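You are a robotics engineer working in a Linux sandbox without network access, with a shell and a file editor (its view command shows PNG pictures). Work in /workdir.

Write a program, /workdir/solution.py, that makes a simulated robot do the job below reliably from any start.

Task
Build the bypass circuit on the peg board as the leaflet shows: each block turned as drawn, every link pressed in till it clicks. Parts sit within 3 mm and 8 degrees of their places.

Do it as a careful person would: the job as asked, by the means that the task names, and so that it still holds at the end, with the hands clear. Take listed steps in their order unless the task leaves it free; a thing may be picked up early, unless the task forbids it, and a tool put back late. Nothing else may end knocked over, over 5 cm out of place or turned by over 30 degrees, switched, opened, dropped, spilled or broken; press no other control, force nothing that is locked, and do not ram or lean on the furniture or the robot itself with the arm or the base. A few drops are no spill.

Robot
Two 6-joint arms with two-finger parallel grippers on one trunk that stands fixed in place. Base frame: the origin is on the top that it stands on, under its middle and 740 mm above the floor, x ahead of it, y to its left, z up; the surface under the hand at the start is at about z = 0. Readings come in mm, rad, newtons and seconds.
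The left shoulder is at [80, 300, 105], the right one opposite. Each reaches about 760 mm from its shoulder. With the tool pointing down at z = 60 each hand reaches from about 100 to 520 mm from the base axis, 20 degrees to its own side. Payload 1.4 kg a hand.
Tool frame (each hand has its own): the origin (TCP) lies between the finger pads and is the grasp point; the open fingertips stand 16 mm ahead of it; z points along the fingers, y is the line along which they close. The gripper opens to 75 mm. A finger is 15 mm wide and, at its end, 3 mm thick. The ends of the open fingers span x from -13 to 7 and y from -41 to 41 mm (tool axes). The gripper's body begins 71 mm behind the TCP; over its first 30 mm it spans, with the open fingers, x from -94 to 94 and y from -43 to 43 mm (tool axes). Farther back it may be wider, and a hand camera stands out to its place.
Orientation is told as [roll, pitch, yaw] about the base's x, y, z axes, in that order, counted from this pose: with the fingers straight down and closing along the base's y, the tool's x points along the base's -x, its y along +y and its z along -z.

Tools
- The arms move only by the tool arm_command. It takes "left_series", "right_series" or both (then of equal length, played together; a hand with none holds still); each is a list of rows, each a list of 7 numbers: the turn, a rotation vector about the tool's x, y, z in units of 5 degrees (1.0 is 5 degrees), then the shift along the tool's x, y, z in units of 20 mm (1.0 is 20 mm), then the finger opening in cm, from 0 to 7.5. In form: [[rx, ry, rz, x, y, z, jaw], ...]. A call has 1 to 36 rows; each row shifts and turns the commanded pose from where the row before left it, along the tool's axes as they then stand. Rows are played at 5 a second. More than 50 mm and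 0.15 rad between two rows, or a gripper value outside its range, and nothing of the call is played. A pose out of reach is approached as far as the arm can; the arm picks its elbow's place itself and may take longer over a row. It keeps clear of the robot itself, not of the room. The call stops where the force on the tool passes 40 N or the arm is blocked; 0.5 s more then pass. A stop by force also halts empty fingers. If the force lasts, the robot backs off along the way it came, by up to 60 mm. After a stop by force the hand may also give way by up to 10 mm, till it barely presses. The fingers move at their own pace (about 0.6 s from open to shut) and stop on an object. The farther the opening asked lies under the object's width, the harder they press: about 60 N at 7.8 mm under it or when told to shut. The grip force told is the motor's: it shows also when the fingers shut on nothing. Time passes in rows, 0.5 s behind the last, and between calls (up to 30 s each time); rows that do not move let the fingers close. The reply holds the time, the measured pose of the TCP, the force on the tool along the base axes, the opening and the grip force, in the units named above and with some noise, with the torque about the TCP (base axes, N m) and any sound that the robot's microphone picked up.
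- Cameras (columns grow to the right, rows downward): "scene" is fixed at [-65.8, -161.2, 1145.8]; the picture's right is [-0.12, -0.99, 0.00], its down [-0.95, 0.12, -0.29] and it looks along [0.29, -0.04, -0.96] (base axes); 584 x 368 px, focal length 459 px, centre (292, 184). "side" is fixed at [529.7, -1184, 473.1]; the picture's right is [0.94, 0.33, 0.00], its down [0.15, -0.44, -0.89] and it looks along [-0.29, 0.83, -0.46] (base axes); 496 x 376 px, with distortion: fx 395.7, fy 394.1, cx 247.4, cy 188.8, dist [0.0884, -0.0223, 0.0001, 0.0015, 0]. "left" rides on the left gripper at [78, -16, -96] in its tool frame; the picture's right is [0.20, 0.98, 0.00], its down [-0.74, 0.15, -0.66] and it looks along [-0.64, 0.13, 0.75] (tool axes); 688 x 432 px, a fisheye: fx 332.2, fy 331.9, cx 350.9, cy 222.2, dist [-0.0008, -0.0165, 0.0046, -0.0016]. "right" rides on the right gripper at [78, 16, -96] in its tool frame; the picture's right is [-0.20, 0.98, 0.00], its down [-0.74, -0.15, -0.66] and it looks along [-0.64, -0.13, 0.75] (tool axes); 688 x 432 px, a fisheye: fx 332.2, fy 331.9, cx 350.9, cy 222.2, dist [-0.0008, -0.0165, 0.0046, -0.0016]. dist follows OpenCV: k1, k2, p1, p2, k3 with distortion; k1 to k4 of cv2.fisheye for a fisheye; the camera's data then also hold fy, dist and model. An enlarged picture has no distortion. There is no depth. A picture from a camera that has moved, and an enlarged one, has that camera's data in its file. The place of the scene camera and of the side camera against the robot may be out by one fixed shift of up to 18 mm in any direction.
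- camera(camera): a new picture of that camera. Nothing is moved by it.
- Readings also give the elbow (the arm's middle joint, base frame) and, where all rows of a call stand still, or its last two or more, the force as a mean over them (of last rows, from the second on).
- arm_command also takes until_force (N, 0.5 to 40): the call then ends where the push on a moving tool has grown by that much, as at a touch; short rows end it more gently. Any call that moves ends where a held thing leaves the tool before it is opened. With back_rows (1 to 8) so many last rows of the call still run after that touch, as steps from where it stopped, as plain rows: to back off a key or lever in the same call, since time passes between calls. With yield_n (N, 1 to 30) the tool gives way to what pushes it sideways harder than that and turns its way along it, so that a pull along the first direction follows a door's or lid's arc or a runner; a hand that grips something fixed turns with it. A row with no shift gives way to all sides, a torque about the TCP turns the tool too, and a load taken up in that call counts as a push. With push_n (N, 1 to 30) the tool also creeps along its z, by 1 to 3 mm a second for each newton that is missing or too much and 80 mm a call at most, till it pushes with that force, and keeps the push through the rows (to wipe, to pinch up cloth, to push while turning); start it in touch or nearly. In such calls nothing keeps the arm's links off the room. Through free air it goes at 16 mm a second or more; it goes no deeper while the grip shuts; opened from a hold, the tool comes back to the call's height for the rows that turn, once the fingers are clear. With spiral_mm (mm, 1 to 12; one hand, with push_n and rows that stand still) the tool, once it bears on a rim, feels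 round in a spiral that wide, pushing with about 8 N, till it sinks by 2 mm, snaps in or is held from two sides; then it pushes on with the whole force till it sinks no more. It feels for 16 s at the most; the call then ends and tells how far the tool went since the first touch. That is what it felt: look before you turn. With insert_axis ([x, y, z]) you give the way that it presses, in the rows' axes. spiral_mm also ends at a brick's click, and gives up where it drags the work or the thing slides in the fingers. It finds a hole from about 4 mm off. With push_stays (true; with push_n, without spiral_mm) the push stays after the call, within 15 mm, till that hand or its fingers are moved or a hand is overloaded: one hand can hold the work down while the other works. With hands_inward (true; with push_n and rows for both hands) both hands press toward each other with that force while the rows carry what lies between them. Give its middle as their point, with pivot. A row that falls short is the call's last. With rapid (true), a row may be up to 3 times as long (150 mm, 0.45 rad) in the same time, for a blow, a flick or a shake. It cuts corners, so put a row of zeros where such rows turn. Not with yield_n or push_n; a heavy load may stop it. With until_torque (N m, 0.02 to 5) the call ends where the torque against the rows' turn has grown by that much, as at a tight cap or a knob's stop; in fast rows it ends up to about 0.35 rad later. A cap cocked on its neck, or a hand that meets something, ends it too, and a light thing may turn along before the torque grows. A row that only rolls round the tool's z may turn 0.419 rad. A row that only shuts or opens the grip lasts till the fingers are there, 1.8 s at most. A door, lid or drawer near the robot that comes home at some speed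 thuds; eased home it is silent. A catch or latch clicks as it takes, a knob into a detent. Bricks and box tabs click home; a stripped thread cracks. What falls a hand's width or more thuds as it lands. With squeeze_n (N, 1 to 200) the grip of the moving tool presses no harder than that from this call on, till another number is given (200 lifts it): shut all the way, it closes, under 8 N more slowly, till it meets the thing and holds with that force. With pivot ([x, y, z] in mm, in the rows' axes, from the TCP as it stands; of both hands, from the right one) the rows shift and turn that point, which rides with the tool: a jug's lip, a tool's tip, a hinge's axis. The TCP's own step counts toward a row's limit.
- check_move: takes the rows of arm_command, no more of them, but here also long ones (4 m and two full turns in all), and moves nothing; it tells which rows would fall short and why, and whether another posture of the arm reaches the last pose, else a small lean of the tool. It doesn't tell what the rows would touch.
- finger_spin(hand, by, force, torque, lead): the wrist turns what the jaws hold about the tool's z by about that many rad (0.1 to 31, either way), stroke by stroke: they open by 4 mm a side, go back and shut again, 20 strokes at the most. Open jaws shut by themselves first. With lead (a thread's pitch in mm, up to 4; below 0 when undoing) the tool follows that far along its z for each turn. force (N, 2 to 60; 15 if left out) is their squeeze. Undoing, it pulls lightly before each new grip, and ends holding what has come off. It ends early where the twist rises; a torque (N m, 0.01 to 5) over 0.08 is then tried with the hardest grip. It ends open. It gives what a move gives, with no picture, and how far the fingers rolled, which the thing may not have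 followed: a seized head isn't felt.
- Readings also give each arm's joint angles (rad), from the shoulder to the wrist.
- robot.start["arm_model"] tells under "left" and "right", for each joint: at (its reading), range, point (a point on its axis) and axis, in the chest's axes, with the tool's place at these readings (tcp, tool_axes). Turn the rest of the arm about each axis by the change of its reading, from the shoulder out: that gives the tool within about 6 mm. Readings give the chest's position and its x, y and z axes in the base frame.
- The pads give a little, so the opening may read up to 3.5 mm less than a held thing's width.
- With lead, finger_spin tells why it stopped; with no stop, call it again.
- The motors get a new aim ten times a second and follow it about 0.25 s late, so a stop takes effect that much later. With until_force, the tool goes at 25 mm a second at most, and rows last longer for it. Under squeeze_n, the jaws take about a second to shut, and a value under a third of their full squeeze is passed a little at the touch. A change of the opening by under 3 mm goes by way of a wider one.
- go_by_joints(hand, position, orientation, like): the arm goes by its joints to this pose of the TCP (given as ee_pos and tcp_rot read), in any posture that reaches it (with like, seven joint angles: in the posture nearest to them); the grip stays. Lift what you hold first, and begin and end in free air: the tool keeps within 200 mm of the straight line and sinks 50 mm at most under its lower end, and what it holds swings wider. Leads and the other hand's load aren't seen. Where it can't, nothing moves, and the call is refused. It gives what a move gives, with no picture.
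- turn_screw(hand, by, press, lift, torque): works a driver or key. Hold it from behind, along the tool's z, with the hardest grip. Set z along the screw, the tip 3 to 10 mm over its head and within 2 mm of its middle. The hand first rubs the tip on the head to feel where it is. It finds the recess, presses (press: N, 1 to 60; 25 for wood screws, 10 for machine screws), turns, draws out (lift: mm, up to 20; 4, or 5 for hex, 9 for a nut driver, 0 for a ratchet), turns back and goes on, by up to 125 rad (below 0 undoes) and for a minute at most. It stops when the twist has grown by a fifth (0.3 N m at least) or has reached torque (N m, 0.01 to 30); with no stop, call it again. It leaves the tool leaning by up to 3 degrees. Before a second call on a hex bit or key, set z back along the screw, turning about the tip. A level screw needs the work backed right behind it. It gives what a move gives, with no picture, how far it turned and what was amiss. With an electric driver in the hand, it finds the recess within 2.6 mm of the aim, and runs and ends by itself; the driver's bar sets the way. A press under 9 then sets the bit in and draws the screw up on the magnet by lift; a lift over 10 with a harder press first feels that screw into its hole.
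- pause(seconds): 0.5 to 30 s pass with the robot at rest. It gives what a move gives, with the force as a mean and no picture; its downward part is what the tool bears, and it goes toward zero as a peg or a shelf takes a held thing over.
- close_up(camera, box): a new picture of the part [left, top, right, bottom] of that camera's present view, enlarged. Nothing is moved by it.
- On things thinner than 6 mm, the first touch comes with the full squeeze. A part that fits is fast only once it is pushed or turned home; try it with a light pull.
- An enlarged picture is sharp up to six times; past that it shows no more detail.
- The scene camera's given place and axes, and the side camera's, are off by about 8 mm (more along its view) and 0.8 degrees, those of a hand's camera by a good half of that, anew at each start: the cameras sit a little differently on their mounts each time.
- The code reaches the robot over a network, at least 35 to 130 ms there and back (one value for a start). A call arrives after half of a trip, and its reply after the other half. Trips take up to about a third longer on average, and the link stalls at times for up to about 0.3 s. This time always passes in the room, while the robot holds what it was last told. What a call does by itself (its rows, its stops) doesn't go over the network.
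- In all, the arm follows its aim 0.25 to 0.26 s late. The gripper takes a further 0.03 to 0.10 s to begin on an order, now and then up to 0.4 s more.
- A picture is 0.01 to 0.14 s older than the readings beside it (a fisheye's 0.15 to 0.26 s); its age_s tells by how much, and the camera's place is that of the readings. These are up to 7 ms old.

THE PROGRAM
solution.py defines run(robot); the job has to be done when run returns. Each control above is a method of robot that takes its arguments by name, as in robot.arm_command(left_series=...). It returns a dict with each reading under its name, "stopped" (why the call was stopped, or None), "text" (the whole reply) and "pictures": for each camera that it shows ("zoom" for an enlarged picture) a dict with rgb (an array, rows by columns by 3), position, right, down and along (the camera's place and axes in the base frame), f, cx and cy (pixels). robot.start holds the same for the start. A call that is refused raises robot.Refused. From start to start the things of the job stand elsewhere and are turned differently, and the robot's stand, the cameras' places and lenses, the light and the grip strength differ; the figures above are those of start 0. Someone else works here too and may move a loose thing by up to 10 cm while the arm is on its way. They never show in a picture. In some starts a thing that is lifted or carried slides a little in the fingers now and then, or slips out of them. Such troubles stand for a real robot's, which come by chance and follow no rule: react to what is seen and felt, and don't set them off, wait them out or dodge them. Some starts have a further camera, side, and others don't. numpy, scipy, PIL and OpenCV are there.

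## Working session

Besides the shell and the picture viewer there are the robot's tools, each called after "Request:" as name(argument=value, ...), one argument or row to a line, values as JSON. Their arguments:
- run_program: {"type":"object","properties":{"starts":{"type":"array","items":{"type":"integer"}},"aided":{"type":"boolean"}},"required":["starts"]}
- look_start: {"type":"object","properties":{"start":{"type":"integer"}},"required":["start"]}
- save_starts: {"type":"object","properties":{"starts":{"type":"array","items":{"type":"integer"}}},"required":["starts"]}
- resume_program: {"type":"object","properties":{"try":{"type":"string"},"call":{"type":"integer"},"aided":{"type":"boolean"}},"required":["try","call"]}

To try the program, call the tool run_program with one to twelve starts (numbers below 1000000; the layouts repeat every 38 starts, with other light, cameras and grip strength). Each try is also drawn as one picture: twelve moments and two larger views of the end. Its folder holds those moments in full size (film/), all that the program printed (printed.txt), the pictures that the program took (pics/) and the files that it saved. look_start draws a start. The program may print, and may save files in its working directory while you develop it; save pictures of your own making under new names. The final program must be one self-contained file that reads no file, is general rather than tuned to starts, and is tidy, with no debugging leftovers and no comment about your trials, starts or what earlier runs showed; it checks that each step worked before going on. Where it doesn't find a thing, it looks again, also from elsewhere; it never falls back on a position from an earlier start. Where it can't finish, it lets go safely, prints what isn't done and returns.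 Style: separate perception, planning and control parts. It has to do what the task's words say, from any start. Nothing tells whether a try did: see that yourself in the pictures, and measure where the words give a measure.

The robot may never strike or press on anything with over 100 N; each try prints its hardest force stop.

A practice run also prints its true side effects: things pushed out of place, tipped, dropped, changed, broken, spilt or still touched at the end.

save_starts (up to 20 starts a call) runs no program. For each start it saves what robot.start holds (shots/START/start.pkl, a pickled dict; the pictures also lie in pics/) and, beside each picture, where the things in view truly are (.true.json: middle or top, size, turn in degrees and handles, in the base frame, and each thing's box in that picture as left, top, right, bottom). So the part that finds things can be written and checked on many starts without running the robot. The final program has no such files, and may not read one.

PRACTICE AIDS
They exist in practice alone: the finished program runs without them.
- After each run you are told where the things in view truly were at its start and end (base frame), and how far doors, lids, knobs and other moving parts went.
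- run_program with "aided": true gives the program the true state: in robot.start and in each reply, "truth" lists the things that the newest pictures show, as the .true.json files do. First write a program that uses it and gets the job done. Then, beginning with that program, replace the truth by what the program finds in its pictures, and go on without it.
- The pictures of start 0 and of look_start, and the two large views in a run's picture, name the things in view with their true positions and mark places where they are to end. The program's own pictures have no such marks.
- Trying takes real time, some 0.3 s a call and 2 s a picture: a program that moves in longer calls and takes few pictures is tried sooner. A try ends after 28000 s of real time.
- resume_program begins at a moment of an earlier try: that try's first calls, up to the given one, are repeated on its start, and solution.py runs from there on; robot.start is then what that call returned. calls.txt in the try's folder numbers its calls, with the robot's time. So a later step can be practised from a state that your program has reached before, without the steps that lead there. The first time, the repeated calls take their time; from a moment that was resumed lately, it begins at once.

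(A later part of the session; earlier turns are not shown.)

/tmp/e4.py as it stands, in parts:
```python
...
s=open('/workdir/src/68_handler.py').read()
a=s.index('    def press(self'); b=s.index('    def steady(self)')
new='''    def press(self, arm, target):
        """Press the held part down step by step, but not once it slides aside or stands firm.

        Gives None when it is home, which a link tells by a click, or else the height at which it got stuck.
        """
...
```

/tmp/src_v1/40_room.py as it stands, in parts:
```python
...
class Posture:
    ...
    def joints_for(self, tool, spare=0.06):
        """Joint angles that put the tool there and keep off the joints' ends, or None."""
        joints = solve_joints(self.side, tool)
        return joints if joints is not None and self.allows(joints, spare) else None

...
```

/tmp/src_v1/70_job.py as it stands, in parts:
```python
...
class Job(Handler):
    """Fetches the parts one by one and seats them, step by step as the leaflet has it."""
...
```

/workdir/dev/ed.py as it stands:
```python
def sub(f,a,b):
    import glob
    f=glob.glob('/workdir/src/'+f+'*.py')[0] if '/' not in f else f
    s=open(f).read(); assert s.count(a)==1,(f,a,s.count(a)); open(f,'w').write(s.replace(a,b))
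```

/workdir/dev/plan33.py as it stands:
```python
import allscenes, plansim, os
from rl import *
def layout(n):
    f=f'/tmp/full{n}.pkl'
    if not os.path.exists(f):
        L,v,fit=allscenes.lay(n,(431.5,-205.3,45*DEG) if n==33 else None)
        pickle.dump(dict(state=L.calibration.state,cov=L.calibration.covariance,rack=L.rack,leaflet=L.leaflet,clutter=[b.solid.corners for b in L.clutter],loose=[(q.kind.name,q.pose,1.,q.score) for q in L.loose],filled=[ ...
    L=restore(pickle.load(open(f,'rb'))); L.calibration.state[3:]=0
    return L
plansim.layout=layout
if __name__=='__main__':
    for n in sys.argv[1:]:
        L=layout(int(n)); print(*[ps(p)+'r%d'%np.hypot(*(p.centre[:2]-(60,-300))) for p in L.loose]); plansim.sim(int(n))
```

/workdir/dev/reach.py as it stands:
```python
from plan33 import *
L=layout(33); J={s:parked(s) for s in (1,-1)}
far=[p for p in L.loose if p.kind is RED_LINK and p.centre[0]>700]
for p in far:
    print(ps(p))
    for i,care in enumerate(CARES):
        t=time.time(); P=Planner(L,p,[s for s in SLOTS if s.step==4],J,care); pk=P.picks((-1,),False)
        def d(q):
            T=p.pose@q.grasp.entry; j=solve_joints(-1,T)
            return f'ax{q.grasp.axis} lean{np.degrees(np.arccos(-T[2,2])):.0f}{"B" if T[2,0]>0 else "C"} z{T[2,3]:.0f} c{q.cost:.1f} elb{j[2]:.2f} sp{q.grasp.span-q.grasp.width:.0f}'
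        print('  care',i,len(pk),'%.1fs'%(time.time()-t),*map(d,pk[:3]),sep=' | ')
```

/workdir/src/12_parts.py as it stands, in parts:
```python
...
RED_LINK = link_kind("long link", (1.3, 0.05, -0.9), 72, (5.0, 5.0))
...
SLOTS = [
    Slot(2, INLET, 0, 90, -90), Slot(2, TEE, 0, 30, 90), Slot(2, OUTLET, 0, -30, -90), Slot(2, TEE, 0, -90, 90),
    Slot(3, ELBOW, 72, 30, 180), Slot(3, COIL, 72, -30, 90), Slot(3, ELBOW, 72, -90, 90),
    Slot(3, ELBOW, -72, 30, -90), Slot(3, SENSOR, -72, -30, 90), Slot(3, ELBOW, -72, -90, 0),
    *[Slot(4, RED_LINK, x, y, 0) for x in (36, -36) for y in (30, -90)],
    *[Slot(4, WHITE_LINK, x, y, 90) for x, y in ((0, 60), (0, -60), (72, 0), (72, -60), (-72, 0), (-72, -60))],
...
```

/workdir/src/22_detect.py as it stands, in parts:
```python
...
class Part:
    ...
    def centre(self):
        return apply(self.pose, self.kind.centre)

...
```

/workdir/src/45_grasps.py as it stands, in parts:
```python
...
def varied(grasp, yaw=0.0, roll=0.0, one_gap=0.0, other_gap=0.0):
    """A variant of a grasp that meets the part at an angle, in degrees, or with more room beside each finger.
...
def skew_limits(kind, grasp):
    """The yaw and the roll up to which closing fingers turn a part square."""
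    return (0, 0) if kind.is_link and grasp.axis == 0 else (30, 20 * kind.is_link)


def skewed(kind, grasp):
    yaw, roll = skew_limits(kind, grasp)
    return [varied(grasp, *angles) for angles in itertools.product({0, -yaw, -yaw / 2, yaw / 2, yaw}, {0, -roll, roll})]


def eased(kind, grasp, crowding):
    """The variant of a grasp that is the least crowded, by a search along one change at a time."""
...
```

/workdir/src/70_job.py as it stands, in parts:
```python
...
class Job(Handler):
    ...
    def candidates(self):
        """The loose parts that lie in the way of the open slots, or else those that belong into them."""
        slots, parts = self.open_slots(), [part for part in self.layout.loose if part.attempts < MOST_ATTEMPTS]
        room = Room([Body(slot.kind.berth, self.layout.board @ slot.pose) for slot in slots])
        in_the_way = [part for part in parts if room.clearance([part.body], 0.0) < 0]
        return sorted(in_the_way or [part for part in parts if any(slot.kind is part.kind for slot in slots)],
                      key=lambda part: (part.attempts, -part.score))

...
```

```bash
cd /workdir; cat src/22_detect.py
```

```text
# ======================================================================
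# Perception: finding loose parts
# ======================================================================

COARSEST = 1.3            # mm to the pixel, at which a part can still be made out
LEANING_COST = 10.0       # on the score of a fit that doesn't rest flat


class TopView:
    """A picture laid flat on a rectangle in a level frame, with rows along its x and columns along its y."""
    CELL = 2.0

    def __init__(self, view, frame, low, high, blockers, coarsest=COARSEST):
        picture, camera = view
        x, y = np.meshgrid(*(np.arange(a, b, self.CELL) for a, b in zip(low, high)), indexing="ij")
        self.corner, self.points = frame @ shift(*low, 0), apply(frame, np.dstack([x, y, np.zeros_like(x)]))
        pixels = [picture.project(apply(inverse(camera), self.points + (dx, dy, 0)))
                  for dx in (-0.5, 0.5) for dy in (-0.5, 0.5)]
        rgb = np.mean([picture.sample(grid) for grid in pixels], 0)
        sight = camera[:3, 3] - self.points
        self.shown = picture.contains(pixels[0]) & (unit(sight)[..., 2] > 0.4)
        self.shown &= lengths(sight) < coarsest * picture.focal[0]
        self.shown[self.shown] = ~hidden(self.points[self.shown], camera[:3, 3], blockers)
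        rgb[~self.shown] = self.usual = np.median(rgb[self.shown], 0) if self.shown.any() else np.ones(3)
        self.rgb, self.local_tints = rgb, functools.cache(self._local_tints)

    def share_shown(self, point, radius=40.0):
        near = np.linalg.norm(self.points[..., :2] - point[:2], axis=-1) < radius
        return self.shown[near].sum() * self.CELL ** 2 / (np.pi * radius ** 2)

    def shows_clearly(self, places):
        """Which places show with room for a part round them."""
        clear = cv2.erode(self.shown.astype(np.uint8), np.ones((25, 25)), borderValue=0)
        index = np.round(apply(inverse(self.corner), places)[:, :2] / self.CELL).astype(int)
        return clear[tuple(np.clip(index, 0, np.subtract(clear.shape, 1)).T)] > 0

    def tints(self, background):
        """Colours against a background, in the terms of Kind.colour."""
        logs = np.log((self.rgb + 2) / (background + 2))
        return np.dstack([logs[..., 0] - logs[..., 1], logs[..., 2] - logs[..., 1], logs.mean(-1)])

    def _local_tints(self, cells):
        """Colours against the median round them.  Hidden cells turn black and white by turns, so they don't count."""
        chequer = np.indices(self.shown.shape).sum(0) % 2 * 255
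        rgb = np.where(self.shown[..., None], self.rgb.round(), chequer[..., None])
        return self.tints(cv2.medianBlur(rgb.astype(np.uint8), cells).astype(np.float32))

    def likeness(self, kind):
        """About 1 where the colour is the kind's, and 0 on the background."""
        brightness, gain, tolerance = (0.35, 1.5, 0.2) if np.abs(kind.colour[:2]).max() < 0.3 else (0.12, 1.9, 0.27)
        colour = np.multiply(kind.colour, (1, 1, brightness))
        tints = self.local_tints(25 if kind is WHITE_LINK else 45) * (1, 1, brightness)
        share = tints @ colour / (colour @ colour)
        stray = np.linalg.norm(tints - share[..., None] * colour, axis=-1) / (0.12 + tolerance * np.linalg.norm(colour))
        return (np.clip(gain * share - 0.4, 0, 1.3) * np.exp(-stray ** 2) * self.shown).astype(np.float32)

    def patches(self, kind, most):
        """Patches of the kind's colour and size that stand out on both sides and at an end: middle, yaw, strength."""
        likeness = self.likeness(kind)
        x, y = np.mgrid[-22:23, -22:23] * self.CELL
        yaws = np.arange(0, 180 if kind.is_link else 90, 10) * DEG
        responses = []
        for yaw in yaws:
            along, across = x * np.cos(yaw) + y * np.sin(yaw), y * np.cos(yaw) - x * np.sin(yaw)
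            gap = np.maximum(np.abs(along) - kind.size[0] / 2, np.abs(across) - kind.size[1] / 2)
            rim, end = (gap > 3) & (gap < 10), np.abs(across) < kind.size[1] / 2
            zones = [gap < -1] + [rim & ~end & (across * side > 0) for side in (-1, 1)]
            zones += [rim & end & (along * side > 0) for side in (-1, 1)]
            inside, left, right, front, back = (cv2.filter2D(likeness, -1, zone / zone.sum()) for zone in zones)
            responses.append(inside - np.maximum(np.maximum(left, right), np.minimum(front, back)))
        response, found = np.max(responses, 0), []
        while len(found) < most and response.max() > 0.2:
            cell = np.unravel_index(response.argmax(), response.shape)
            yaw = yaw_of(self.corner) + yaws[np.argmax([layer[cell] for layer in responses])]
            found.append((self.points[cell], yaw, response[cell]))
            response[np.linalg.norm(self.points - self.points[cell], axis=-1) < 0.45 * kind.size[:2].sum()] = 0
        return found


@dataclass(eq=False)
class Part:
    kind: Kind
    pose: np.ndarray
    doubt: float = 0.0        # how far off its place may be
    score: float = 0.0        # of the fit that found it
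    attempts: int = 0         # how often it has been gone for
    misses: list = field(default_factory=list)   # poses of the tool at which a grasp failed

    @property
    def centre(self):
        return apply(self.pose, self.kind.centre)

    @property
    def body(self):
        return Body(self.kind.bounds, self.pose, self.doubt)

    def overlaps(self, other):
        core = self.kind.centre + np.outer(np.linspace(-0.4, 0.4, 9), (self.kind.size[0], 0, 0))
        inside = apply(inverse(other.pose) @ self.pose, core) - other.kind.centre
        return bool(np.any(np.all(np.abs(inside) < other.kind.size / 2 + (0, 2, 0), 1)))


def attitudes(kind, tipped):
    """The ways a part can rest, as turns of the upright part."""
    if kind.is_link:
        return [rot_x(quarter * np.pi / 2) for quarter in ((1, 2, 3) if tipped else (0,))]
    quarters = [rot_z(angle) for angle in np.arange(0, kind.period - 0.1, np.pi / 2)]
    if not tipped:
        return quarters
    return [rot_x(np.pi)] + [rot_z(facing * np.pi / 2) @ rot_x(np.pi / 2) @ spin
                             for facing in range(4) for spin in quarters]


def leanings(kind, yaw):
    """The ways a part can lean on something, as turns of the upright part."""
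    if kind.is_link:
        return [rot_z(yaw + swing * DEG) @ rot_y(pitch * DEG) @ rot_x(roll * DEG) for swing, pitch, roll
                in itertools.product((-12, 0, 12), range(-36, 37, 12), range(0, 360, 45))]
    return [rot_z(swing * DEG) @ rot_x(tilt * DEG) @ spin
            for swing, tilt in itertools.product(range(0, 360, 15), range(15, 166, 15))
            for spin in attitudes(kind, False)[:1 if tilt > 140 else 4]]


def squared(part_pose):
    """A part's rotation, tipped by the least that puts it flat on a face."""
    axis = np.argmax(np.abs(part_pose[2, :3]))
    return turn_onto(np.sign(part_pose[2, axis]) * part_pose[:3, axis], np.eye(3)[2]) @ part_pose[:3, :3]


def shows(view, points, blockers):
    """Which points are in a view, unhidden, and near enough to make out a part."""
    picture, camera = view
    seen = apply(inverse(camera), points)
    return (picture.contains(picture.project(seen)) & (lengths(seen) < COARSEST * picture.focal[0])
            & ~hidden(points, camera[:3, 3], blockers))


def share_in_view(kind, fit, view):
    """How much of a fitted part's outline is neither hidden nor outside the picture."""
    return fit.count / len(kind.shape.outline(apply(inverse(fit.pose), view[1][:3, 3]))[0])


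class Finder:
    """Finds loose parts in a view, given what they can rest on, what can hide them, and the board's own outline."""

    def __init__(self, view, supports, blockers, familiar):
        self.view, self.ground, self.blockers = view, Room(supports), blockers
        self.picture, self.camera = view
        self.eye = self.camera[:3, 3]
        self.familiar = image_normals(self.picture, inverse(self.camera), *familiar)

    def floors(self, kind, point):
        """The heights of the surfaces on which a part near this point could rest."""
        x, y = np.mgrid[-1:1:7j, -1:1:7j].reshape(2, -1) * kind.size[0] / 2
        probes = np.stack([point[0] + x, point[1] + y, np.zeros_like(x)], 1)
        heights = np.zeros(len(probes))
        for body in self.ground.bodies:
            top = round(apply(body.pose, body.solid.corners)[:, 2].max())
            heights = np.maximum(heights, top * hidden(probes, np.array([*point[:2], 1e4]), [body]))
        return np.unique(heights)

    def on_sight(self, point, height):
        """The point at this height that shows where the given one does."""
        return self.eye + (point - self.eye) * (self.eye[2] - height) / (self.eye[2] - point[2])

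    def outline(self, kind, place):
        """The pixels and normals of a part's outline."""
        points, tangents, _ = kind.shape.outline(apply(inverse(place), self.eye))
        return image_normals(self.picture, inverse(self.camera) @ place, points, tangents)

    def is_sunk(self, kind, fit):
        """Whether a fitted link would reach into what it rests on or lies beside."""
        return kind.is_link and self.ground.clearance([Body(kind.shape.covers[0], fit.pose)], 0.0) < -4

    def unproven(self, kind, fit):
        """A fit that wasn't held to a surface, with less credit, the more so if it is level and yet floats."""
        feet = [apply(fit.pose, solid.corners)[:, 2].min() for solid in (kind.bounds, kind.shape.covers[0])]
        height = np.abs(np.subtract.outer(feet, self.floors(kind, fit.pose[:3, 3]))).min()
        is_level = np.abs(fit.pose[2, :3]).max() > np.cos(10 * DEG)
        return replace(fit, score=fit.score - LEANING_COST - is_level * np.interp(height, (0.5, 2.5), (0, 50)))

    def fit_resting(self, kind, point, yaw, rotations):
        """The best fit of a kind to a patch of its colour, over some attitudes and the heights it could rest at."""
        floors = self.floors(kind, point)
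        rests = [(floor, spread(1.2, 10, 10, 1.5), True) for floor in floors]
        rests += [((low + high) / 2 - 3, spread(10, 10, 10, 4), False) for low, high in zip(floors, floors[1:])]
        twists = twist_grid(0, 0, (10 * DEG, 5 * DEG), (8, 2), (8, 2), 0)
        fits = []
        for rotation, (floor, deviation, is_flat) in itertools.product(rotations, rests):
            attitude = pose(rotation, -rotation @ kind.centre)
            height = floor - apply(attitude, kind.bounds.corners)[:, 2].min()
            guess = flat_pose(*self.on_sight(point, height + 0.3 * kind.size[2])[:2], yaw, height)
            fit = find_pose([(kind.shape, attitude)], self.view, guess, deviation, twists, 4, self.blockers, 1)
            fit = replace(fit, pose=fit.pose @ attitude)
            fits.append(fit if is_flat else self.unproven(kind, fit))
        return max(fits, key=lambda fit: fit.score - 60 * self.is_sunk(kind, fit))

    def fit_leaning(self, kind, point, yaw):
        """The best fit of a kind to a patch of its colour, over all the ways it could lean."""
        floors = self.floors(kind, point)
        middle = self.on_sight(point, (floors[0] + floors[-1]) / 2 + (10 if kind.is_link else 17))
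        centres = middle + twist_grid(0, 0, 0, (10, 2.5), (10, 2.5), 0)[:, 3:] @ self.camera[:3, :3].T
        places = self.picture.project(apply(inverse(self.camera), np.vstack([middle, centres])))
        options = []
        for rotation in leanings(kind, yaw):
            attitude = pose(rotation, -rotation @ kind.centre)
            pixels, normals = self.outline(kind, shift(*middle) @ attitude)
            evidence = edge_evidence(self.picture, pixels[::3] + places[1:, None] - places[0], normals[::3], 4)
            options.append(((evidence.max() - 0.3) * len(pixels) ** 0.5, centres[evidence.argmax()], attitude))
        fits = []
        for _, centre, attitude in sorted(options, key=lambda option: -option[0])[:10]:
            fit = fit_pose([(kind.shape, attitude)], self.view, shift(*centre), spread(10, 10, 10, 7), self.blockers,
                           (4, 3, 1.5, 0.8))
            fits.append(replace(fit, pose=fit.pose @ attitude, score=fit.score - 2 * LEANING_COST))
        return max(fits, key=lambda fit: fit.score)

    def track(self, part):
        """Fit a part near the place and in the attitude that it is known to have."""
        place = shift(*part.centre)
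        attitude = inverse(place) @ part.pose
        twists = twist_grid(0, 0, (10 * DEG, 5 * DEG), (14, 2), (14, 2), (3, 3))
        fit = find_pose([(part.kind.shape, attitude)], self.view, place, spread(3, 10, 10, 3), twists, 4, self.blockers)
        top = fit.pose[:3, 3] + (0, 0, 0.3 * part.kind.size[2])
        fit = self.unproven(part.kind, replace(fit, pose=fit.pose @ attitude))
        return max(fit, self.fit_resting(part.kind, top, 0.0, [squared(fit.pose)]), key=lambda fit: fit.score)

    def recognise(self, kind, point, yaw, strength):
        """Fit a kind to a patch of its colour: upright or, where that is in doubt, tipped over or leaning."""
        fit = self.fit_resting(kind, point, yaw, attitudes(kind, False))
        if fit.firmness > 0.3 if kind.is_link else fit.support < 0.7:
            tipped = self.fit_resting(kind, point, yaw, attitudes(kind, True))
            if tipped.score > fit.score and (kind.is_link or tipped.support > 0.8):
                fit = tipped
        if kind.is_link:
            may_lean = fit.support < 0.7 and strength > 0.4 and len(self.floors(kind, point)) > 1
        else:
            may_lean = (fit.support < 0.7 or fit.pose[2, 2] < 0.5) and strength > 0.25
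        if may_lean:
            leaning = self.fit_leaning(kind, point, yaw)
            is_propped = not kind.is_link or self.ground.clearance([Body(kind.bounds, leaning.pose)], 2.0) < 2
            if leaning.score > max(fit.score, 90) and leaning.support > 0.8 and is_propped:
                fit = leaning
        return fit

    def discounted(self, kind, fit):
        """A fit without the credit for those of its edges that the board and the parts on it account for."""
        pixels, normals = self.outline(kind, fit.pose)
        reach = 0.5 + 2 * self.picture.focal[0] / pose_gap(self.camera, fit.pose)[0]
        around = np.all((pixels.min(0) - reach < self.familiar[0]) & (self.familiar[0] < pixels.max(0) + reach), 1)
        near = np.linalg.norm(pixels[:, None] - self.familiar[0][around], axis=-1) < reach
        alike = np.abs(normals @ self.familiar[1][around].T) > np.cos(20 * DEG)
        return replace(fit, score=fit.score - fit.count * np.any(near & alike, 1).mean())

    def find(self, tops, wanted, known):
        """The parts in some top views, and hints of more: clear patches of a part's colour that don't fit its shape.

        `wanted` tells how many of each kind there may be, `known` lists likely ones.
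        """
        fits, hints = [(part.kind, self.discounted(part.kind, self.track(part))) for part in known], []
        for (top, extra), (kind, count) in itertools.product(zip(tops, (12, 3)), wanted.items()):
            for point, yaw, strength in top.patches(kind, count + extra):
                settled = [Body(other.bounds, fit.pose, -2.0) for other, fit in fits
                           if not other.is_link and fit.support > 0.85 and fit.score > 160]
                if hidden(self.on_sight(point, 0.0)[None], self.eye, settled)[0]:
                    continue
                fit = self.discounted(kind, self.recognise(kind, point, yaw, strength))
                if (fit.score * fit.firmness > (60 if kind is WHITE_LINK else 35)
                        and share_in_view(kind, fit, self.view) > 0.55):
                    fits.append((kind, fit))
                if strength > 0.4 and fit.support > 0.45 and fit.score > -0.2 * fit.count:
                    hints.append(Part(kind, fit.pose, score=min(strength, 0.7) * fit.support))
        candidates = [Part(kind, fit.pose, score=fit.score) for kind, fit in fits
                      if fit.support > 0.6 and fit.firmness > 0.38 and fit.score > 55 and not self.is_sunk(kind, fit)]
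        found = []
        for part in sorted(candidates + hints, key=lambda part: -part.score):
            if not any(part.overlaps(other) or other.overlaps(part) for other in found):
                found.append(part)
        return [part for part in found if part in candidates], [part for part in found if part in hints]
```

```bash
cd /workdir/dev; export OMP_NUM_THREADS=1; cat ed.py; python3 - <<'E'
from ed import sub
sub('45','LEANS = (0, -14, 14, -28, 26, 33, -38, 39, -46) ','LEANS = (0, -14, 14, -28, 26, -38, -46) ')
sub('45','''        slides = (0, -3, 3) if is_narrow else (0, -8, 8, -15, 15) if kind.is_link else (0, -8, 8)
''','''        slides = (0, -3, 3) if is_narrow else [slide for slide in SLIDES if abs(slide) <= max(8, half_length - 7.9)]
''')
sub('45',"""is the hand's low side
""","""is the hand's low side
SLIDES = (0, -8, 8, -15, 15, -21, 21)        # from the part's middle toward an end
""")
sub('45','''1.5 * bool(slide) + 1.5 * (abs(slide) > 10)))''','''1.5 * math.ceil(abs(slide) / 10)))''')
sub('45','''def skewed(kind, grasp):
    yaw, roll = skew_limits(kind, grasp)
    return [varied(grasp, *angles) for angles in itertools.product({0, -yaw, -yaw / 2, yaw / 2, yaw}, {0, -roll, roll})]
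''','''def skewed(kind, grasp, is_far):
    """The variants of a grasp at an angle.  A link that is too far for a square grasp is worth bolder ones."""
    yaw, roll = skew_limits(kind, grasp)
    if is_far and roll:
        return [varied(grasp, *angles) for angles in itertools.product(range(-54, 55, 9), range(-21, 22, 7))]
    return [varied(grasp, *angles) for angles in itertools.product({0, -yaw, -yaw / 2, yaw / 2, yaw}, {0, -roll, roll})]
''')
sub('50','''        options = [variant for grasp in plain for variant in (skewed(self.kind, grasp) if self.care.skews else [grasp])]
        if self.care.eases:
            reachable = [grasp for grasp in plain if any(
                self.postures[side].joints_for(self.part.pose @ grasp.pose) is not None for side in sides)]
            options += [eased(self.kind, grasp, self.crowding) for grasp in sorted(reachable, key=self.crowding)[:30]]
        return options
''','''        if not self.care.eases:
            return plain
        reachable = [grasp for grasp in plain if any(
            self.postures[side].joints_for(self.part.pose @ grasp.pose) is not None for side in sides)]
        options = [variant for grasp in plain
                   for variant in (skewed(self.kind, grasp, not reachable) if self.care.skews else [grasp])]
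        return options + [eased(self.kind, grasp, self.crowding) for grasp in sorted(reachable, key=self.crowding)[:30]]
''')
sub('50','if (rest @ grasp.pose)[2, 2] > -0.65:','if (rest @ grasp.pose)[2, 2] > -0.55:')
E
python3 build.py trace.py; time python3 reach.py; time python3 plan33.py 33; cat data.py env.py | head -50
```

```text
def sub(f,a,b):
    import glob
    f=glob.glob('/workdir/src/'+f+'*.py')[0] if '/' not in f else f
    s=open(f).read(); assert s.count(a)==1,(f,a,s.count(a)); open(f,'w').write(s.replace(a,b))
2710 lines
lon(739,-309,12 up 132 s222)
  care | 0 | 0 | 0.0s
  care | 1 | 0 | 0.0s
  care | 2 | 91 | 1.9s | ax1 lean52C z24 c11.3 elb0.83 sp14 | ax1 lean52C z28 c12.3 elb0.82 sp14 | ax1 lean56C z24 c12.4 elb1.08 sp18
  care | 3 | 235 | 2.1s | ax1 lean51C z24 c9.2 elb0.66 sp11 | ax1 lean50C z24 c9.6 elb0.60 sp9 | ax1 lean53C z24 c9.9 elb0.84 sp12
lon(744,-476,12 up 105 s162)
  care | 0 | 0 | 0.0s
  care | 1 | 0 | 0.0s
  care | 2 | 11 | 1.7s | ax1 lean56C z24 c12.5 elb0.59 sp18 | ax1 lean56C z27 c12.5 elb0.58 sp18 | ax1 lean56C z27 c14.0 elb0.64 sp18
  care | 3 | 50 | 2.0s | ax1 lean56C z24 c12.5 elb0.59 sp18 | ax1 lean56C z27 c12.5 elb0.58 sp18 | ax1 lean56C z24 c13.9 elb0.65 sp18
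lon(756,-246,12 up 41 s96)
  care | 0 | 0 | 0.0s
  care | 1 | 0 | 0.0s
  care | 2 | 13 | 1.7s | ax1 lean49C z25 c14.1 elb0.59 sp15 | ax1 lean49C z28 c15.4 elb0.58 sp15 | ax1 lean49C z25 c15.6 elb0.68 sp15
  care | 3 | 30 | 1.7s | ax1 lean49C z25 c14.1 elb0.59 sp15 | ax1 lean49C z28 c15.4 elb0.58 sp15 | ax1 lean49C z25 c15.6 elb0.68 sp15
sen(310,171,9 up 133 s264)r533 coi(273,-22,8 up 48 s264)r350 lon(739,-309,12 up 132 s222)r679 elb(259,114,8 up 177 s208)r459 elb(209,32,8 up 116 s205)r364 elb(95,18,8 up -67 s202)r319 out(47,93,8 up -14 s198)r393 tee(208,-91,8 up -59 s197)r255 sho(343,-370,13 up -169 s193)r291 sho(601,-238,16 up 140 s189)r544 sho(328,-296,12 up -172 s170)r267 tee(173,-187,9 up -109 s163)r159 lon(744,-476,12 up 105 s162)r706 inl(341,-41,8 up -145 s146)r382 elb(-0,-152,8 up 166 s145)r159 sho(413,-383,5 down 117 s134)r362 sho(457,-483,12 up -159 s125)r437 sho(365,-425,12 up 39 s122)r329 lon(756,-246,12 up 41 s96)r698 lon(382,-457,12 up 53 s88)r357
33 20 27s/2s R R R Rc1(5) R(2) R R R R R(3) R R R R R R(2)>R RH^244^208>R Rc2(8)>R Rc2(9)>R Rc2(12)>R 
from env import *
def tiles(n):
    t=pickle.load(open(glob.glob(f'/workdir/runs/00[567]_start{n}/tiles.pkl')[0],'rb')); return [Picture(c) for c in t]
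def truth(n):
    seen={}
    for f in glob.glob(f'/workdir/shots/{n}/pics/*.true.json'):
        for t in json.load(open(f))['things']: seen[(t['name'],tuple(t['centre']))]=t
    return list(seen.values())
def start(n): return pickle.load(open(f'/workdir/shots/{n}/start.pkl','rb'))
KINDS=[INLET, OUTLET, TEE, ELBOW, COIL, SENSOR, WHITE_LINK, RED_LINK]
NAME={k.name:k for k in KINDS}
def scene(n):
    import os
    f=f'/tmp/scene{n}.pkl'
    if not os.path.exists(f):
        t=pickle.load(open(glob.glob(f'/workdir/runs/00[567]_start{n}/tiles.pkl')[0],'rb')); c=t[0]; k=int(np.ceil(c['position'][2]/c['f']/1.1))
        H,W=c['rgb'].shape[:2]; out=cv2.resize(c['rgb'],None,fx=k,fy=k,interpolation=cv2.INTER_CUBIC)
        U,V=np.meshgrid((np.arange(W*k)+.5-c['cx']*k)/(c['f']*k),(np.arange(H*k)+.5-c['cy']*k)/(c['f']*k))
        for z in t[1:]:
            u=(U*z['f']+z['cx']-.5).astype('f4'); v=(V*z['f']+z['cy']-.5).astype('f4'); h,w=z['rgb'].shape[:2]; m=(u>0)&(u<w-1)&(v>0)&(v<h-1)
            out[m]=cv2.remap(z['rgb'],u,v,cv2.INTER_CUBIC)[m]
        pickle.dump({**c,'rgb':out,'f':c['f']*k,'cx':c['cx']*k,'cy':c['cy']*k},open(f,'wb'))
    return Picture(pickle.load(open(f,'rb')))
import sys,pickle,glob,json,time; sys.path.insert(0,'/workdir/dev')
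import build; build.load(globals())
from mont import mont
np.set_printoptions(precision=2,suppress=True,linewidth=170)
def overlay(pic,cam,members,group,blockers=(),img=None,col=(0,0,255),k=1):
    if img is None: img=cv2.resize(np.ascontiguousarray(pic.rgb[...,::-1]),None,fx=k,fy=k,interpolation=cv2.INTER_CUBIC)
    p,t,s=visible_outline(members,blockers,group,cam); uv=pic.project(apply(inverse(cam)@group,p))
    for u in uv[pic.contains(uv)]: cv2.circle(img,tuple(int(x) for x in ((u+.5)*k-.5)*16),12,col,-1,cv2.LINE_AA,4)
    return img
def att(T): return 'up' if T[2,2]>.8 else 'down' if T[2,2]<-.8 else 'lie'
real	0m12.615s
user	0m12.234s
sys	0m0.176s

real	0m28.139s
user	0m27.403s
sys	0m0.037s
```

```bash
cd /workdir/dev; export OMP_NUM_THREADS=1; python3 - <<'E'
from ed import sub
sub('45','LEANS = (0, -14, 14, -28, 26, -38, -46) ','LEANS = (0, -14, 14, -28, 26, -38, -46, -51) ')
sub('45','def skewed(kind, grasp, is_far):','def skewed(kind, grasp, is_awkward):')
sub('45','A link that is too far for a square grasp is worth bolder ones.','A link at the edge of the reach is worth bolder ones.')
sub('45','if is_far and roll:','if is_awkward and roll:')
sub('50','''        options = [variant for grasp in plain
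                   for variant in (skewed(self.kind, grasp, not reachable) if self.care.skews else [grasp])]
''','''        is_awkward = all(grasp.cost > 3 for grasp in reachable)
        options = [variant for grasp in plain
                   for variant in (skewed(self.kind, grasp, is_awkward) if self.care.skews else [grasp])]
''')
sub('50','''        return tightness + 0.3 * abs(low[5]) + 1.5 * max(0.0, 0.9 - high[2]), high
''','''        stretch = 1.5 * max(0.0, 0.9 - high[2]) + 15 * max(0.0, 0.7 - low[2])
        return tightness + stretch + 0.3 * abs(low[5]), high
''')
E
cat > farrun.py <<'E'
Job.open_slots=lambda job:[s for s in SLOTS if s.kind is RED_LINK] if any(a.part for a in job.arms.values()) or job.candidates() else []
Job.candidates=lambda job:[p for p in job.layout.loose if p.kind is RED_LINK and p.attempts<6 and np.hypot(*(p.centre[:2]-(60,-300)))>640]
LIMIT=900
E
cat build.py; python3 build.py trace.py farrun.py; time python3 reach.py
```

```text
import glob,sys
def source(): return ''.join(open(f).read() for f in sorted(glob.glob('/workdir/src/*.py')))
def load(g):
    for f in sorted(glob.glob('/workdir/src/*.py')): exec(compile(open(f).read(),f,'exec'),g)
if __name__=='__main__':
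    s=source().rstrip()+'\n'
    for f in sys.argv[1:]: s+='\n\n'+open(f).read()
    open('/workdir/solution.py','w').write(s); print(len(s.splitlines()),'lines')
2717 lines
lon(739,-309,12 up 132 s222)
  care | 0 | 0 | 0.0s
  care | 1 | 0 | 0.0s
  care | 2 | 107 | 2.7s | ax1 lean52C z24 c11.3 elb0.83 sp14 | ax1 lean52C z28 c12.3 elb0.82 sp14 | ax1 lean56C z24 c12.4 elb1.08 sp18
  care | 3 | 379 | 2.7s | ax1 lean51C z24 c9.8 elb0.66 sp11 | ax1 lean53C z24 c9.9 elb0.84 sp12 | ax1 lean54C z24 c10.2 elb0.70 sp8
lon(744,-476,12 up 105 s162)
  care | 0 | 0 | 0.0s
  care | 1 | 0 | 0.0s
  care | 2 | 13 | 2.2s | ax1 lean56C z24 c14.1 elb0.59 sp18 | ax1 lean56C z27 c14.3 elb0.58 sp18 | ax1 lean56C z27 c14.8 elb0.64 sp18
  care | 3 | 69 | 2.3s | ax1 lean56C z24 c14.1 elb0.59 sp18 | ax1 lean56C z27 c14.3 elb0.58 sp18 | ax1 lean56C z24 c14.6 elb0.65 sp18
lon(756,-246,12 up 41 s96)
  care | 0 | 0 | 0.0s
  care | 1 | 0 | 0.0s
  care | 2 | 27 | 2.6s | ax1 lean49C z25 c15.7 elb0.59 sp15 | ax1 lean49C z25 c15.8 elb0.68 sp15 | ax1 lean49C z28 c17.1 elb0.67 sp15
  care | 3 | 61 | 2.4s | ax1 lean49C z25 c15.7 elb0.59 sp15 | ax1 lean49C z25 c15.8 elb0.68 sp15 | ax1 lean49C z28 c17.1 elb0.67 sp15
real	0m16.256s
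user	0m15.734s
sys	0m0.071s
```

Request:
run_program(
  starts=[33,71,109,147],
  aided=true,
)

```text
start 33: the program did not end by itself; ended at 21 s after 18 calls; force stops 0; side effects: none; picture: runs/035_start33/film.png
truly, at the start (base frame, mm): inlet block middle [341.0, -41.0, 9.0], turned -145.0 degrees; outlet block middle [47.0, 93.0, 9.0], turned -14.0 degrees; tee block middle [208.0, -91.0, 9.0], turned 121.0 degrees; tee block middle [173.0, -186.0, 9.0], turned 71.0 degrees; coil block middle [273.0, -22.0, 9.0], turned -133.0 degrees; sensor block middle [310.0, 171.0, 9.0], turned 133.0 degrees; elbow block middle [0.0, -152.0, 9.0], turned 167.0 degrees; elbow block middle [95.0, 18.0, 9.0], turned -66.0 degrees; elbow block middle [210.0, 32.0, 9.0], turned 116.0 degrees; elbow block middle [259.0, 114.0, 9.0], turned 178.0 degrees; short link middle [328.0, -296.0, 9.0], turned -172.0 degrees; short link middle [365.0, -424.0, 9.0], turned 39.0 degrees; short link middle [457.0, -482.0, 9.0], turned 21.0 degrees; short link middle [600.0, -237.0, 11.0], turned 140.0 degrees; short link middle [412.0, -383.0, 9.0], turned 117.0 degrees; short link middle [343.0, -369.0, 9.0], turned -169.0 degrees
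truly, at the end (base frame, mm): inlet block middle [341.0, -41.0, 9.0], turned -145.0 degrees; outlet block middle [47.0, 93.0, 9.0], turned -14.0 degrees; tee block middle [208.0, -91.0, 9.0], turned 121.0 degrees; tee block middle [173.0, -186.0, 9.0], turned 71.0 degrees; coil block middle [273.0, -22.0, 9.0], turned -133.0 degrees; sensor block middle [310.0, 171.0, 9.0], turned 133.0 degrees; elbow block middle [0.0, -152.0, 9.0], turned 167.0 degrees; elbow block middle [95.0, 18.0, 9.0], turned -66.0 degrees; elbow block middle [210.0, 32.0, 9.0], turned 116.0 degrees; elbow block middle [259.0, 114.0, 9.0], turned 178.0 degrees; short link middle [328.0, -296.0, 9.0], turned -172.0 degrees; short link middle [365.0, -424.0, 9.0], turned 39.0 degrees; short link middle [457.0, -482.0, 9.0], turned 21.0 degrees; short link middle [600.0, -237.0, 11.0], turned 140.0 degrees; short link middle [412.0, -383.0, 9.0], turned 117.0 degrees; short link middle [343.0, -369.0, 9.0], turned -169.0 degrees

start 71: the program did not end by itself; ended at 21 s after 18 calls; force stops 0; side effects: none; picture: runs/035_start71/film.png
truly, at the start (base frame, mm): inlet block middle [341.0, -41.0, 9.0], turned -145.0 degrees; outlet block middle [47.0, 93.0, 9.0], turned -14.0 degrees; tee block middle [208.0, -91.0, 9.0], turned 121.0 degrees; tee block middle [173.0, -186.0, 9.0], turned 71.0 degrees; coil block middle [273.0, -22.0, 9.0], turned -133.0 degrees; sensor block middle [310.0, 171.0, 9.0], turned 133.0 degrees; elbow block middle [0.0, -152.0, 9.0], turned 167.0 degrees; elbow block middle [95.0, 18.0, 9.0], turned -66.0 degrees; elbow block middle [210.0, 32.0, 9.0], turned 116.0 degrees; elbow block middle [259.0, 114.0, 9.0], turned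 178.0 degrees; short link middle [328.0, -296.0, 9.0], turned -172.0 degrees; short link middle [365.0, -424.0, 9.0], turned 39.0 degrees; short link middle [457.0, -482.0, 9.0], turned 21.0 degrees; short link middle [600.0, -237.0, 11.0], turned 140.0 degrees; short link middle [412.0, -383.0, 9.0], turned 117.0 degrees; short link middle [343.0, -369.0, 9.0], turned -169.0 degrees
truly, at the end (base frame, mm): inlet block middle [341.0, -41.0, 9.0], turned -145.0 degrees; outlet block middle [47.0, 93.0, 9.0], turned -14.0 degrees; tee block middle [208.0, -91.0, 9.0], turned 121.0 degrees; tee block middle [173.0, -186.0, 9.0], turned 71.0 degrees; coil block middle [273.0, -22.0, 9.0], turned -133.0 degrees; sensor block middle [310.0, 171.0, 9.0], turned 133.0 degrees; elbow block middle [0.0, -152.0, 9.0], turned 167.0 degrees; elbow block middle [95.0, 18.0, 9.0], turned -66.0 degrees; elbow block middle [210.0, 32.0, 9.0], turned 116.0 degrees; elbow block middle [259.0, 114.0, 9.0], turned 178.0 degrees; short link middle [328.0, -296.0, 9.0], turned -172.0 degrees; short link middle [365.0, -424.0, 9.0], turned 39.0 degrees; short link middle [457.0, -482.0, 9.0], turned 21.0 degrees; short link middle [600.0, -237.0, 11.0], turned 140.0 degrees; short link middle [412.0, -383.0, 9.0], turned 117.0 degrees; short link middle [343.0, -369.0, 9.0], turned -169.0 degrees

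start 109: the program ran to its end; ended at 27 s after 19 calls; force stops 0; side effects: none; picture: runs/035_start109/film.png
truly, at the start (base frame, mm): inlet block middle [341.0, -41.0, 9.0], turned -145.0 degrees; outlet block middle [47.0, 93.0, 9.0], turned -14.0 degrees; tee block middle [208.0, -91.0, 9.0], turned 121.0 degrees; tee block middle [173.0, -186.0, 9.0], turned 71.0 degrees; coil block middle [273.0, -22.0, 9.0], turned -133.0 degrees; sensor block middle [310.0, 171.0, 9.0], turned 133.0 degrees; elbow block middle [0.0, -152.0, 9.0], turned 167.0 degrees; elbow block middle [95.0, 18.0, 9.0], turned -66.0 degrees; elbow block middle [210.0, 32.0, 9.0], turned 116.0 degrees; elbow block middle [259.0, 114.0, 9.0], turned 178.0 degrees; short link middle [328.0, -296.0, 9.0], turned -172.0 degrees; short link middle [365.0, -424.0, 9.0], turned 39.0 degrees; short link middle [457.0, -482.0, 9.0], turned 21.0 degrees; short link middle [600.0, -237.0, 11.0], turned 140.0 degrees; short link middle [412.0, -383.0, 9.0], turned 117.0 degrees; short link middle [343.0, -369.0, 9.0], turned -169.0 degrees
truly, at the end (base frame, mm): inlet block middle [341.0, -41.0, 9.0], turned -145.0 degrees; outlet block middle [47.0, 93.0, 9.0], turned -14.0 degrees; tee block middle [208.0, -91.0, 9.0], turned 121.0 degrees; tee block middle [173.0, -186.0, 9.0], turned 71.0 degrees; coil block middle [273.0, -22.0, 9.0], turned -133.0 degrees; sensor block middle [310.0, 171.0, 9.0], turned 133.0 degrees; elbow block middle [0.0, -152.0, 9.0], turned 167.0 degrees; elbow block middle [95.0, 18.0, 9.0], turned -66.0 degrees; elbow block middle [210.0, 32.0, 9.0], turned 116.0 degrees; elbow block middle [259.0, 114.0, 9.0], turned 178.0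 degrees; short link middle [328.0, -296.0, 9.0], turned -172.0 degrees; short link middle [365.0, -424.0, 9.0], turned 39.0 degrees; short link middle [457.0, -482.0, 9.0], turned 21.0 degrees; short link middle [600.0, -237.0, 11.0], turned 140.0 degrees; short link middle [412.0, -383.0, 9.0], turned 117.0 degrees; short link middle [343.0, -369.0, 9.0], turned -169.0 degrees
TIME UP 0

start 147: the program ran to its end; ended at 27 s after 19 calls; force stops 0; side effects: none; picture: runs/035_start147/film.png
truly, at the start (base frame, mm): inlet block middle [341.0, -41.0, 9.0], turned -145.0 degrees; outlet block middle [47.0, 93.0, 9.0], turned -14.0 degrees; tee block middle [208.0, -91.0, 9.0], turned 121.0 degrees; tee block middle [173.0, -186.0, 9.0], turned 71.0 degrees; coil block middle [273.0, -22.0, 9.0], turned -133.0 degrees; sensor block middle [310.0, 171.0, 9.0], turned 133.0 degrees; elbow block middle [0.0, -152.0, 9.0], turned 167.0 degrees; elbow block middle [95.0, 18.0, 9.0], turned -66.0 degrees; elbow block middle [210.0, 32.0, 9.0], turned 116.0 degrees; elbow block middle [259.0, 114.0, 9.0], turned 178.0 degrees; short link middle [328.0, -296.0, 9.0], turned -172.0 degrees; short link middle [365.0, -424.0, 9.0], turned 39.0 degrees; short link middle [457.0, -482.0, 9.0], turned 21.0 degrees; short link middle [600.0, -237.0, 11.0], turned 140.0 degrees; short link middle [412.0, -383.0, 9.0], turned 117.0 degrees; short link middle [343.0, -369.0, 9.0], turned -169.0 degrees
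truly, at the end (base frame, mm): inlet block middle [341.0, -41.0, 9.0], turned -145.0 degrees; outlet block middle [47.0, 93.0, 9.0], turned -14.0 degrees; tee block middle [208.0, -91.0, 9.0], turned 121.0 degrees; tee block middle [173.0, -186.0, 9.0], turned 71.0 degrees; coil block middle [273.0, -22.0, 9.0], turned -133.0 degrees; sensor block middle [310.0, 171.0, 9.0], turned 133.0 degrees; elbow block middle [0.0, -152.0, 9.0], turned 167.0 degrees; elbow block middle [95.0, 18.0, 9.0], turned -66.0 degrees; elbow block middle [210.0, 32.0, 9.0], turned 116.0 degrees; elbow block middle [259.0, 114.0, 9.0], turned 178.0 degrees; short link middle [328.0, -296.0, 9.0], turned -172.0 degrees; short link middle [365.0, -424.0, 9.0], turned 39.0 degrees; short link middle [457.0, -482.0, 9.0], turned 21.0 degrees; short link middle [600.0, -237.0, 11.0], turned 140.0 degrees; short link middle [412.0, -383.0, 9.0], turned 117.0 degrees; short link middle [343.0, -369.0, 9.0], turned -169.0 degrees
TIME UP 0
```

```bash
cd /workdir/runs; for s in 33 71 109 147; do echo == $s; cat 035_start$s/out.txt; tail -5 035_start$s/printed.txt; tail -3 035_start$s/calls.txt | cut -c1-200; done; free -m; cat /sys/fs/cgroup/memory.max 2>/dev/null; nproc; grep -n "def search_poses" -A32 ../src/20_vision.py; grep -n "def twist_grid" -A10 ../src/20_vision.py
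```

```text
== 33
   2    1   fingers 1.00 [-0.1  0.1  0.1 -4.   2.6  1.3]
   6   11   fingers 0.99 [-0.  -0.2 -0.   1.7  4.3 -7.5]
  18   20   locate 0.27 [  0.2  -0.2   5.7 348.7 433.6   3. ]
16 20.8 s close_up
17 20.9 s close_up
18 21.0 s close_up
== 71
   2    1   fingers 0.99 [ 0.2 -0.1  0.1 -2.9  0.1  1.4]
   6   11   fingers 0.98 [-0.2 -0.2  0.3  2.6 -4.5 -4.5]
  18   20   locate 0.22 [  0.5   0.1   8.1 322.2 418.5   0.9]
16 21.2 s close_up
17 21.3 s close_up
18 21.4 s close_up
== 109
   2    1   fingers 0.99 [-0.2  0.   0.   2.3  3.9  0.3]
   6   11   fingers 1.00 [ 0.  -0.1  0.1 -2.3 -2.2 -2.1]
  18   20   locate 0.27 [  0.   -0.1  -0.4 334.7 437.   -7.2]
  18   20   locate 0.78 [  -0.4   -0.1   44.8  434.2 -195.2   11.3]
  18   20   locate 0.86 [   0.    -0.    44.9  613.5 -395.3    0. ]
  18   20   locate 1.00 [ -0.2   0.7  44.3 536.8 -54.2  -4.9]
  18   20   NOPATH 45.0 [2.3 0.1 1.6 1.4 0.  0. ] [-0.7  0.7  0.9  1.  -0.4 -0.8]
  18   20  TIME UP
  18   20  END real 999
TIME UP 0
17 20.8 s close_up
18 20.9 s close_up
19 26.5 s arm_command
== 147
   2    1   fingers 0.99 [-0.1 -0.3 -0.   8.6 -1.2 -7.1]
   6   11   fingers 0.98 [ 0.  -0.2  0.1  4.3 -0.9 -1.5]
  18   20   locate 0.25 [  0.3   0.1   6.5 446.7  76.8  -0.5]
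  18   20   locate 0.68 [   0.6    0.4   45.7  410.7 -174.6   -3.3]
  18   20   locate 0.82 [  -0.    -0.    45.7  592.7 -372.5    0. ]
  18   20   locate 1.00 [ -0.3   0.9  45.2 509.7 -34.5  -1.2]
  18   20   NOPATH 45.0 [2.3 0.1 1.6 1.4 0.  0. ] [-0.9  0.4  1.5  0.7 -0.2 -0.3]
  18   20  TIME UP
  18   20  END real 999
TIME UP 0
17 20.9 s close_up
18 20.9 s close_up
19 26.5 s arm_command
               total        used        free      shared  buff/cache   available
Mem:            3984         373        3521          13         336        3611
Swap:              0           0           0
2
179:def search_poses(members, view, guess, twists, blur, blockers=(), best=4, most=250):
180-    """The best distinct poses among the guess moved by each of the twists."""
181-    picture, camera = view
182-    points, tangents, _ = visible_outline(members, blockers, guess, camera)
183-    seen = inverse(camera) @ guess
184-    inside = np.flatnonzero(picture.contains(picture.project(apply(seen, points))))
185-    if len(inside) < 10:
186-        return [guess]
187-    picked = inside[np.linspace(0, len(inside) - 1, min(most, len(inside))).astype(int)]
188-    points, tangents = points[picked], tangents[picked]
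189-    scores, probes = [], []
190-    for chunk in np.array_split(twists, len(twists) // 1000 + 1):
191-        turns = turn(chunk[:, :3]).transpose(0, 2, 1)
192-        pixels, normals = image_normals(picture, seen, points @ turns + chunk[:, None, 3:], tangents @ turns)
193-        scores.append(edge_evidence(picture, pixels, normals, blur))
194-        probes.append(pixels[:, ::max(1, len(points) // 8)])
195-    scores, probes = np.concatenate(scores), np.concatenate(probes)
196-    found = []
197-    for _ in range(best):
198-        top = scores.argmax()
199-        found.append(guess @ twist_pose(twists[top]))
200-        scores[lengths(probes - probes[top]).max(1) < 2 * blur] = -1
201-    return found
202-
203-
204-def twist_grid(*axes):
205-    """All twists on a grid; each axis is 0 or (half range, step)."""
206-    values = [[0.0] if not axis else np.arange(-int(axis[0] / axis[1]), int(axis[0] / axis[1]) + 1) * axis[1]
207-              for axis in axes]
208-    return np.stack(np.meshgrid(*values, indexing="ij"), -1).reshape(-1, 6)
209-
210-
211-def find_pose(members, view, guess, deviation, twists, blur=4, blockers=(), best=2, reaches=(3.0, 1.5, 0.8)):
204:def twist_grid(*axes):
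205-    """All twists on a grid; each axis is 0 or (half range, step)."""
206-    values = [[0.0] if not axis else np.arange(-int(axis[0] / axis[1]), int(axis[0] / axis[1]) + 1) * axis[1]
207-              for axis in axes]
208-    return np.stack(np.meshgrid(*values, indexing="ij"), -1).reshape(-1, 6)
209-
210-
211-def find_pose(members, view, guess, deviation, twists, blur=4, blockers=(), best=2, reaches=(3.0, 1.5, 0.8)):
212-    """Search among the twists of a guess, fit the most promising ones, and keep the best fit."""
213-    return max((fit_pose(members, view, guess, deviation, blockers, reaches, start)
214-                for start in search_poses(members, view, guess, twists, blur, blockers, best)),
```

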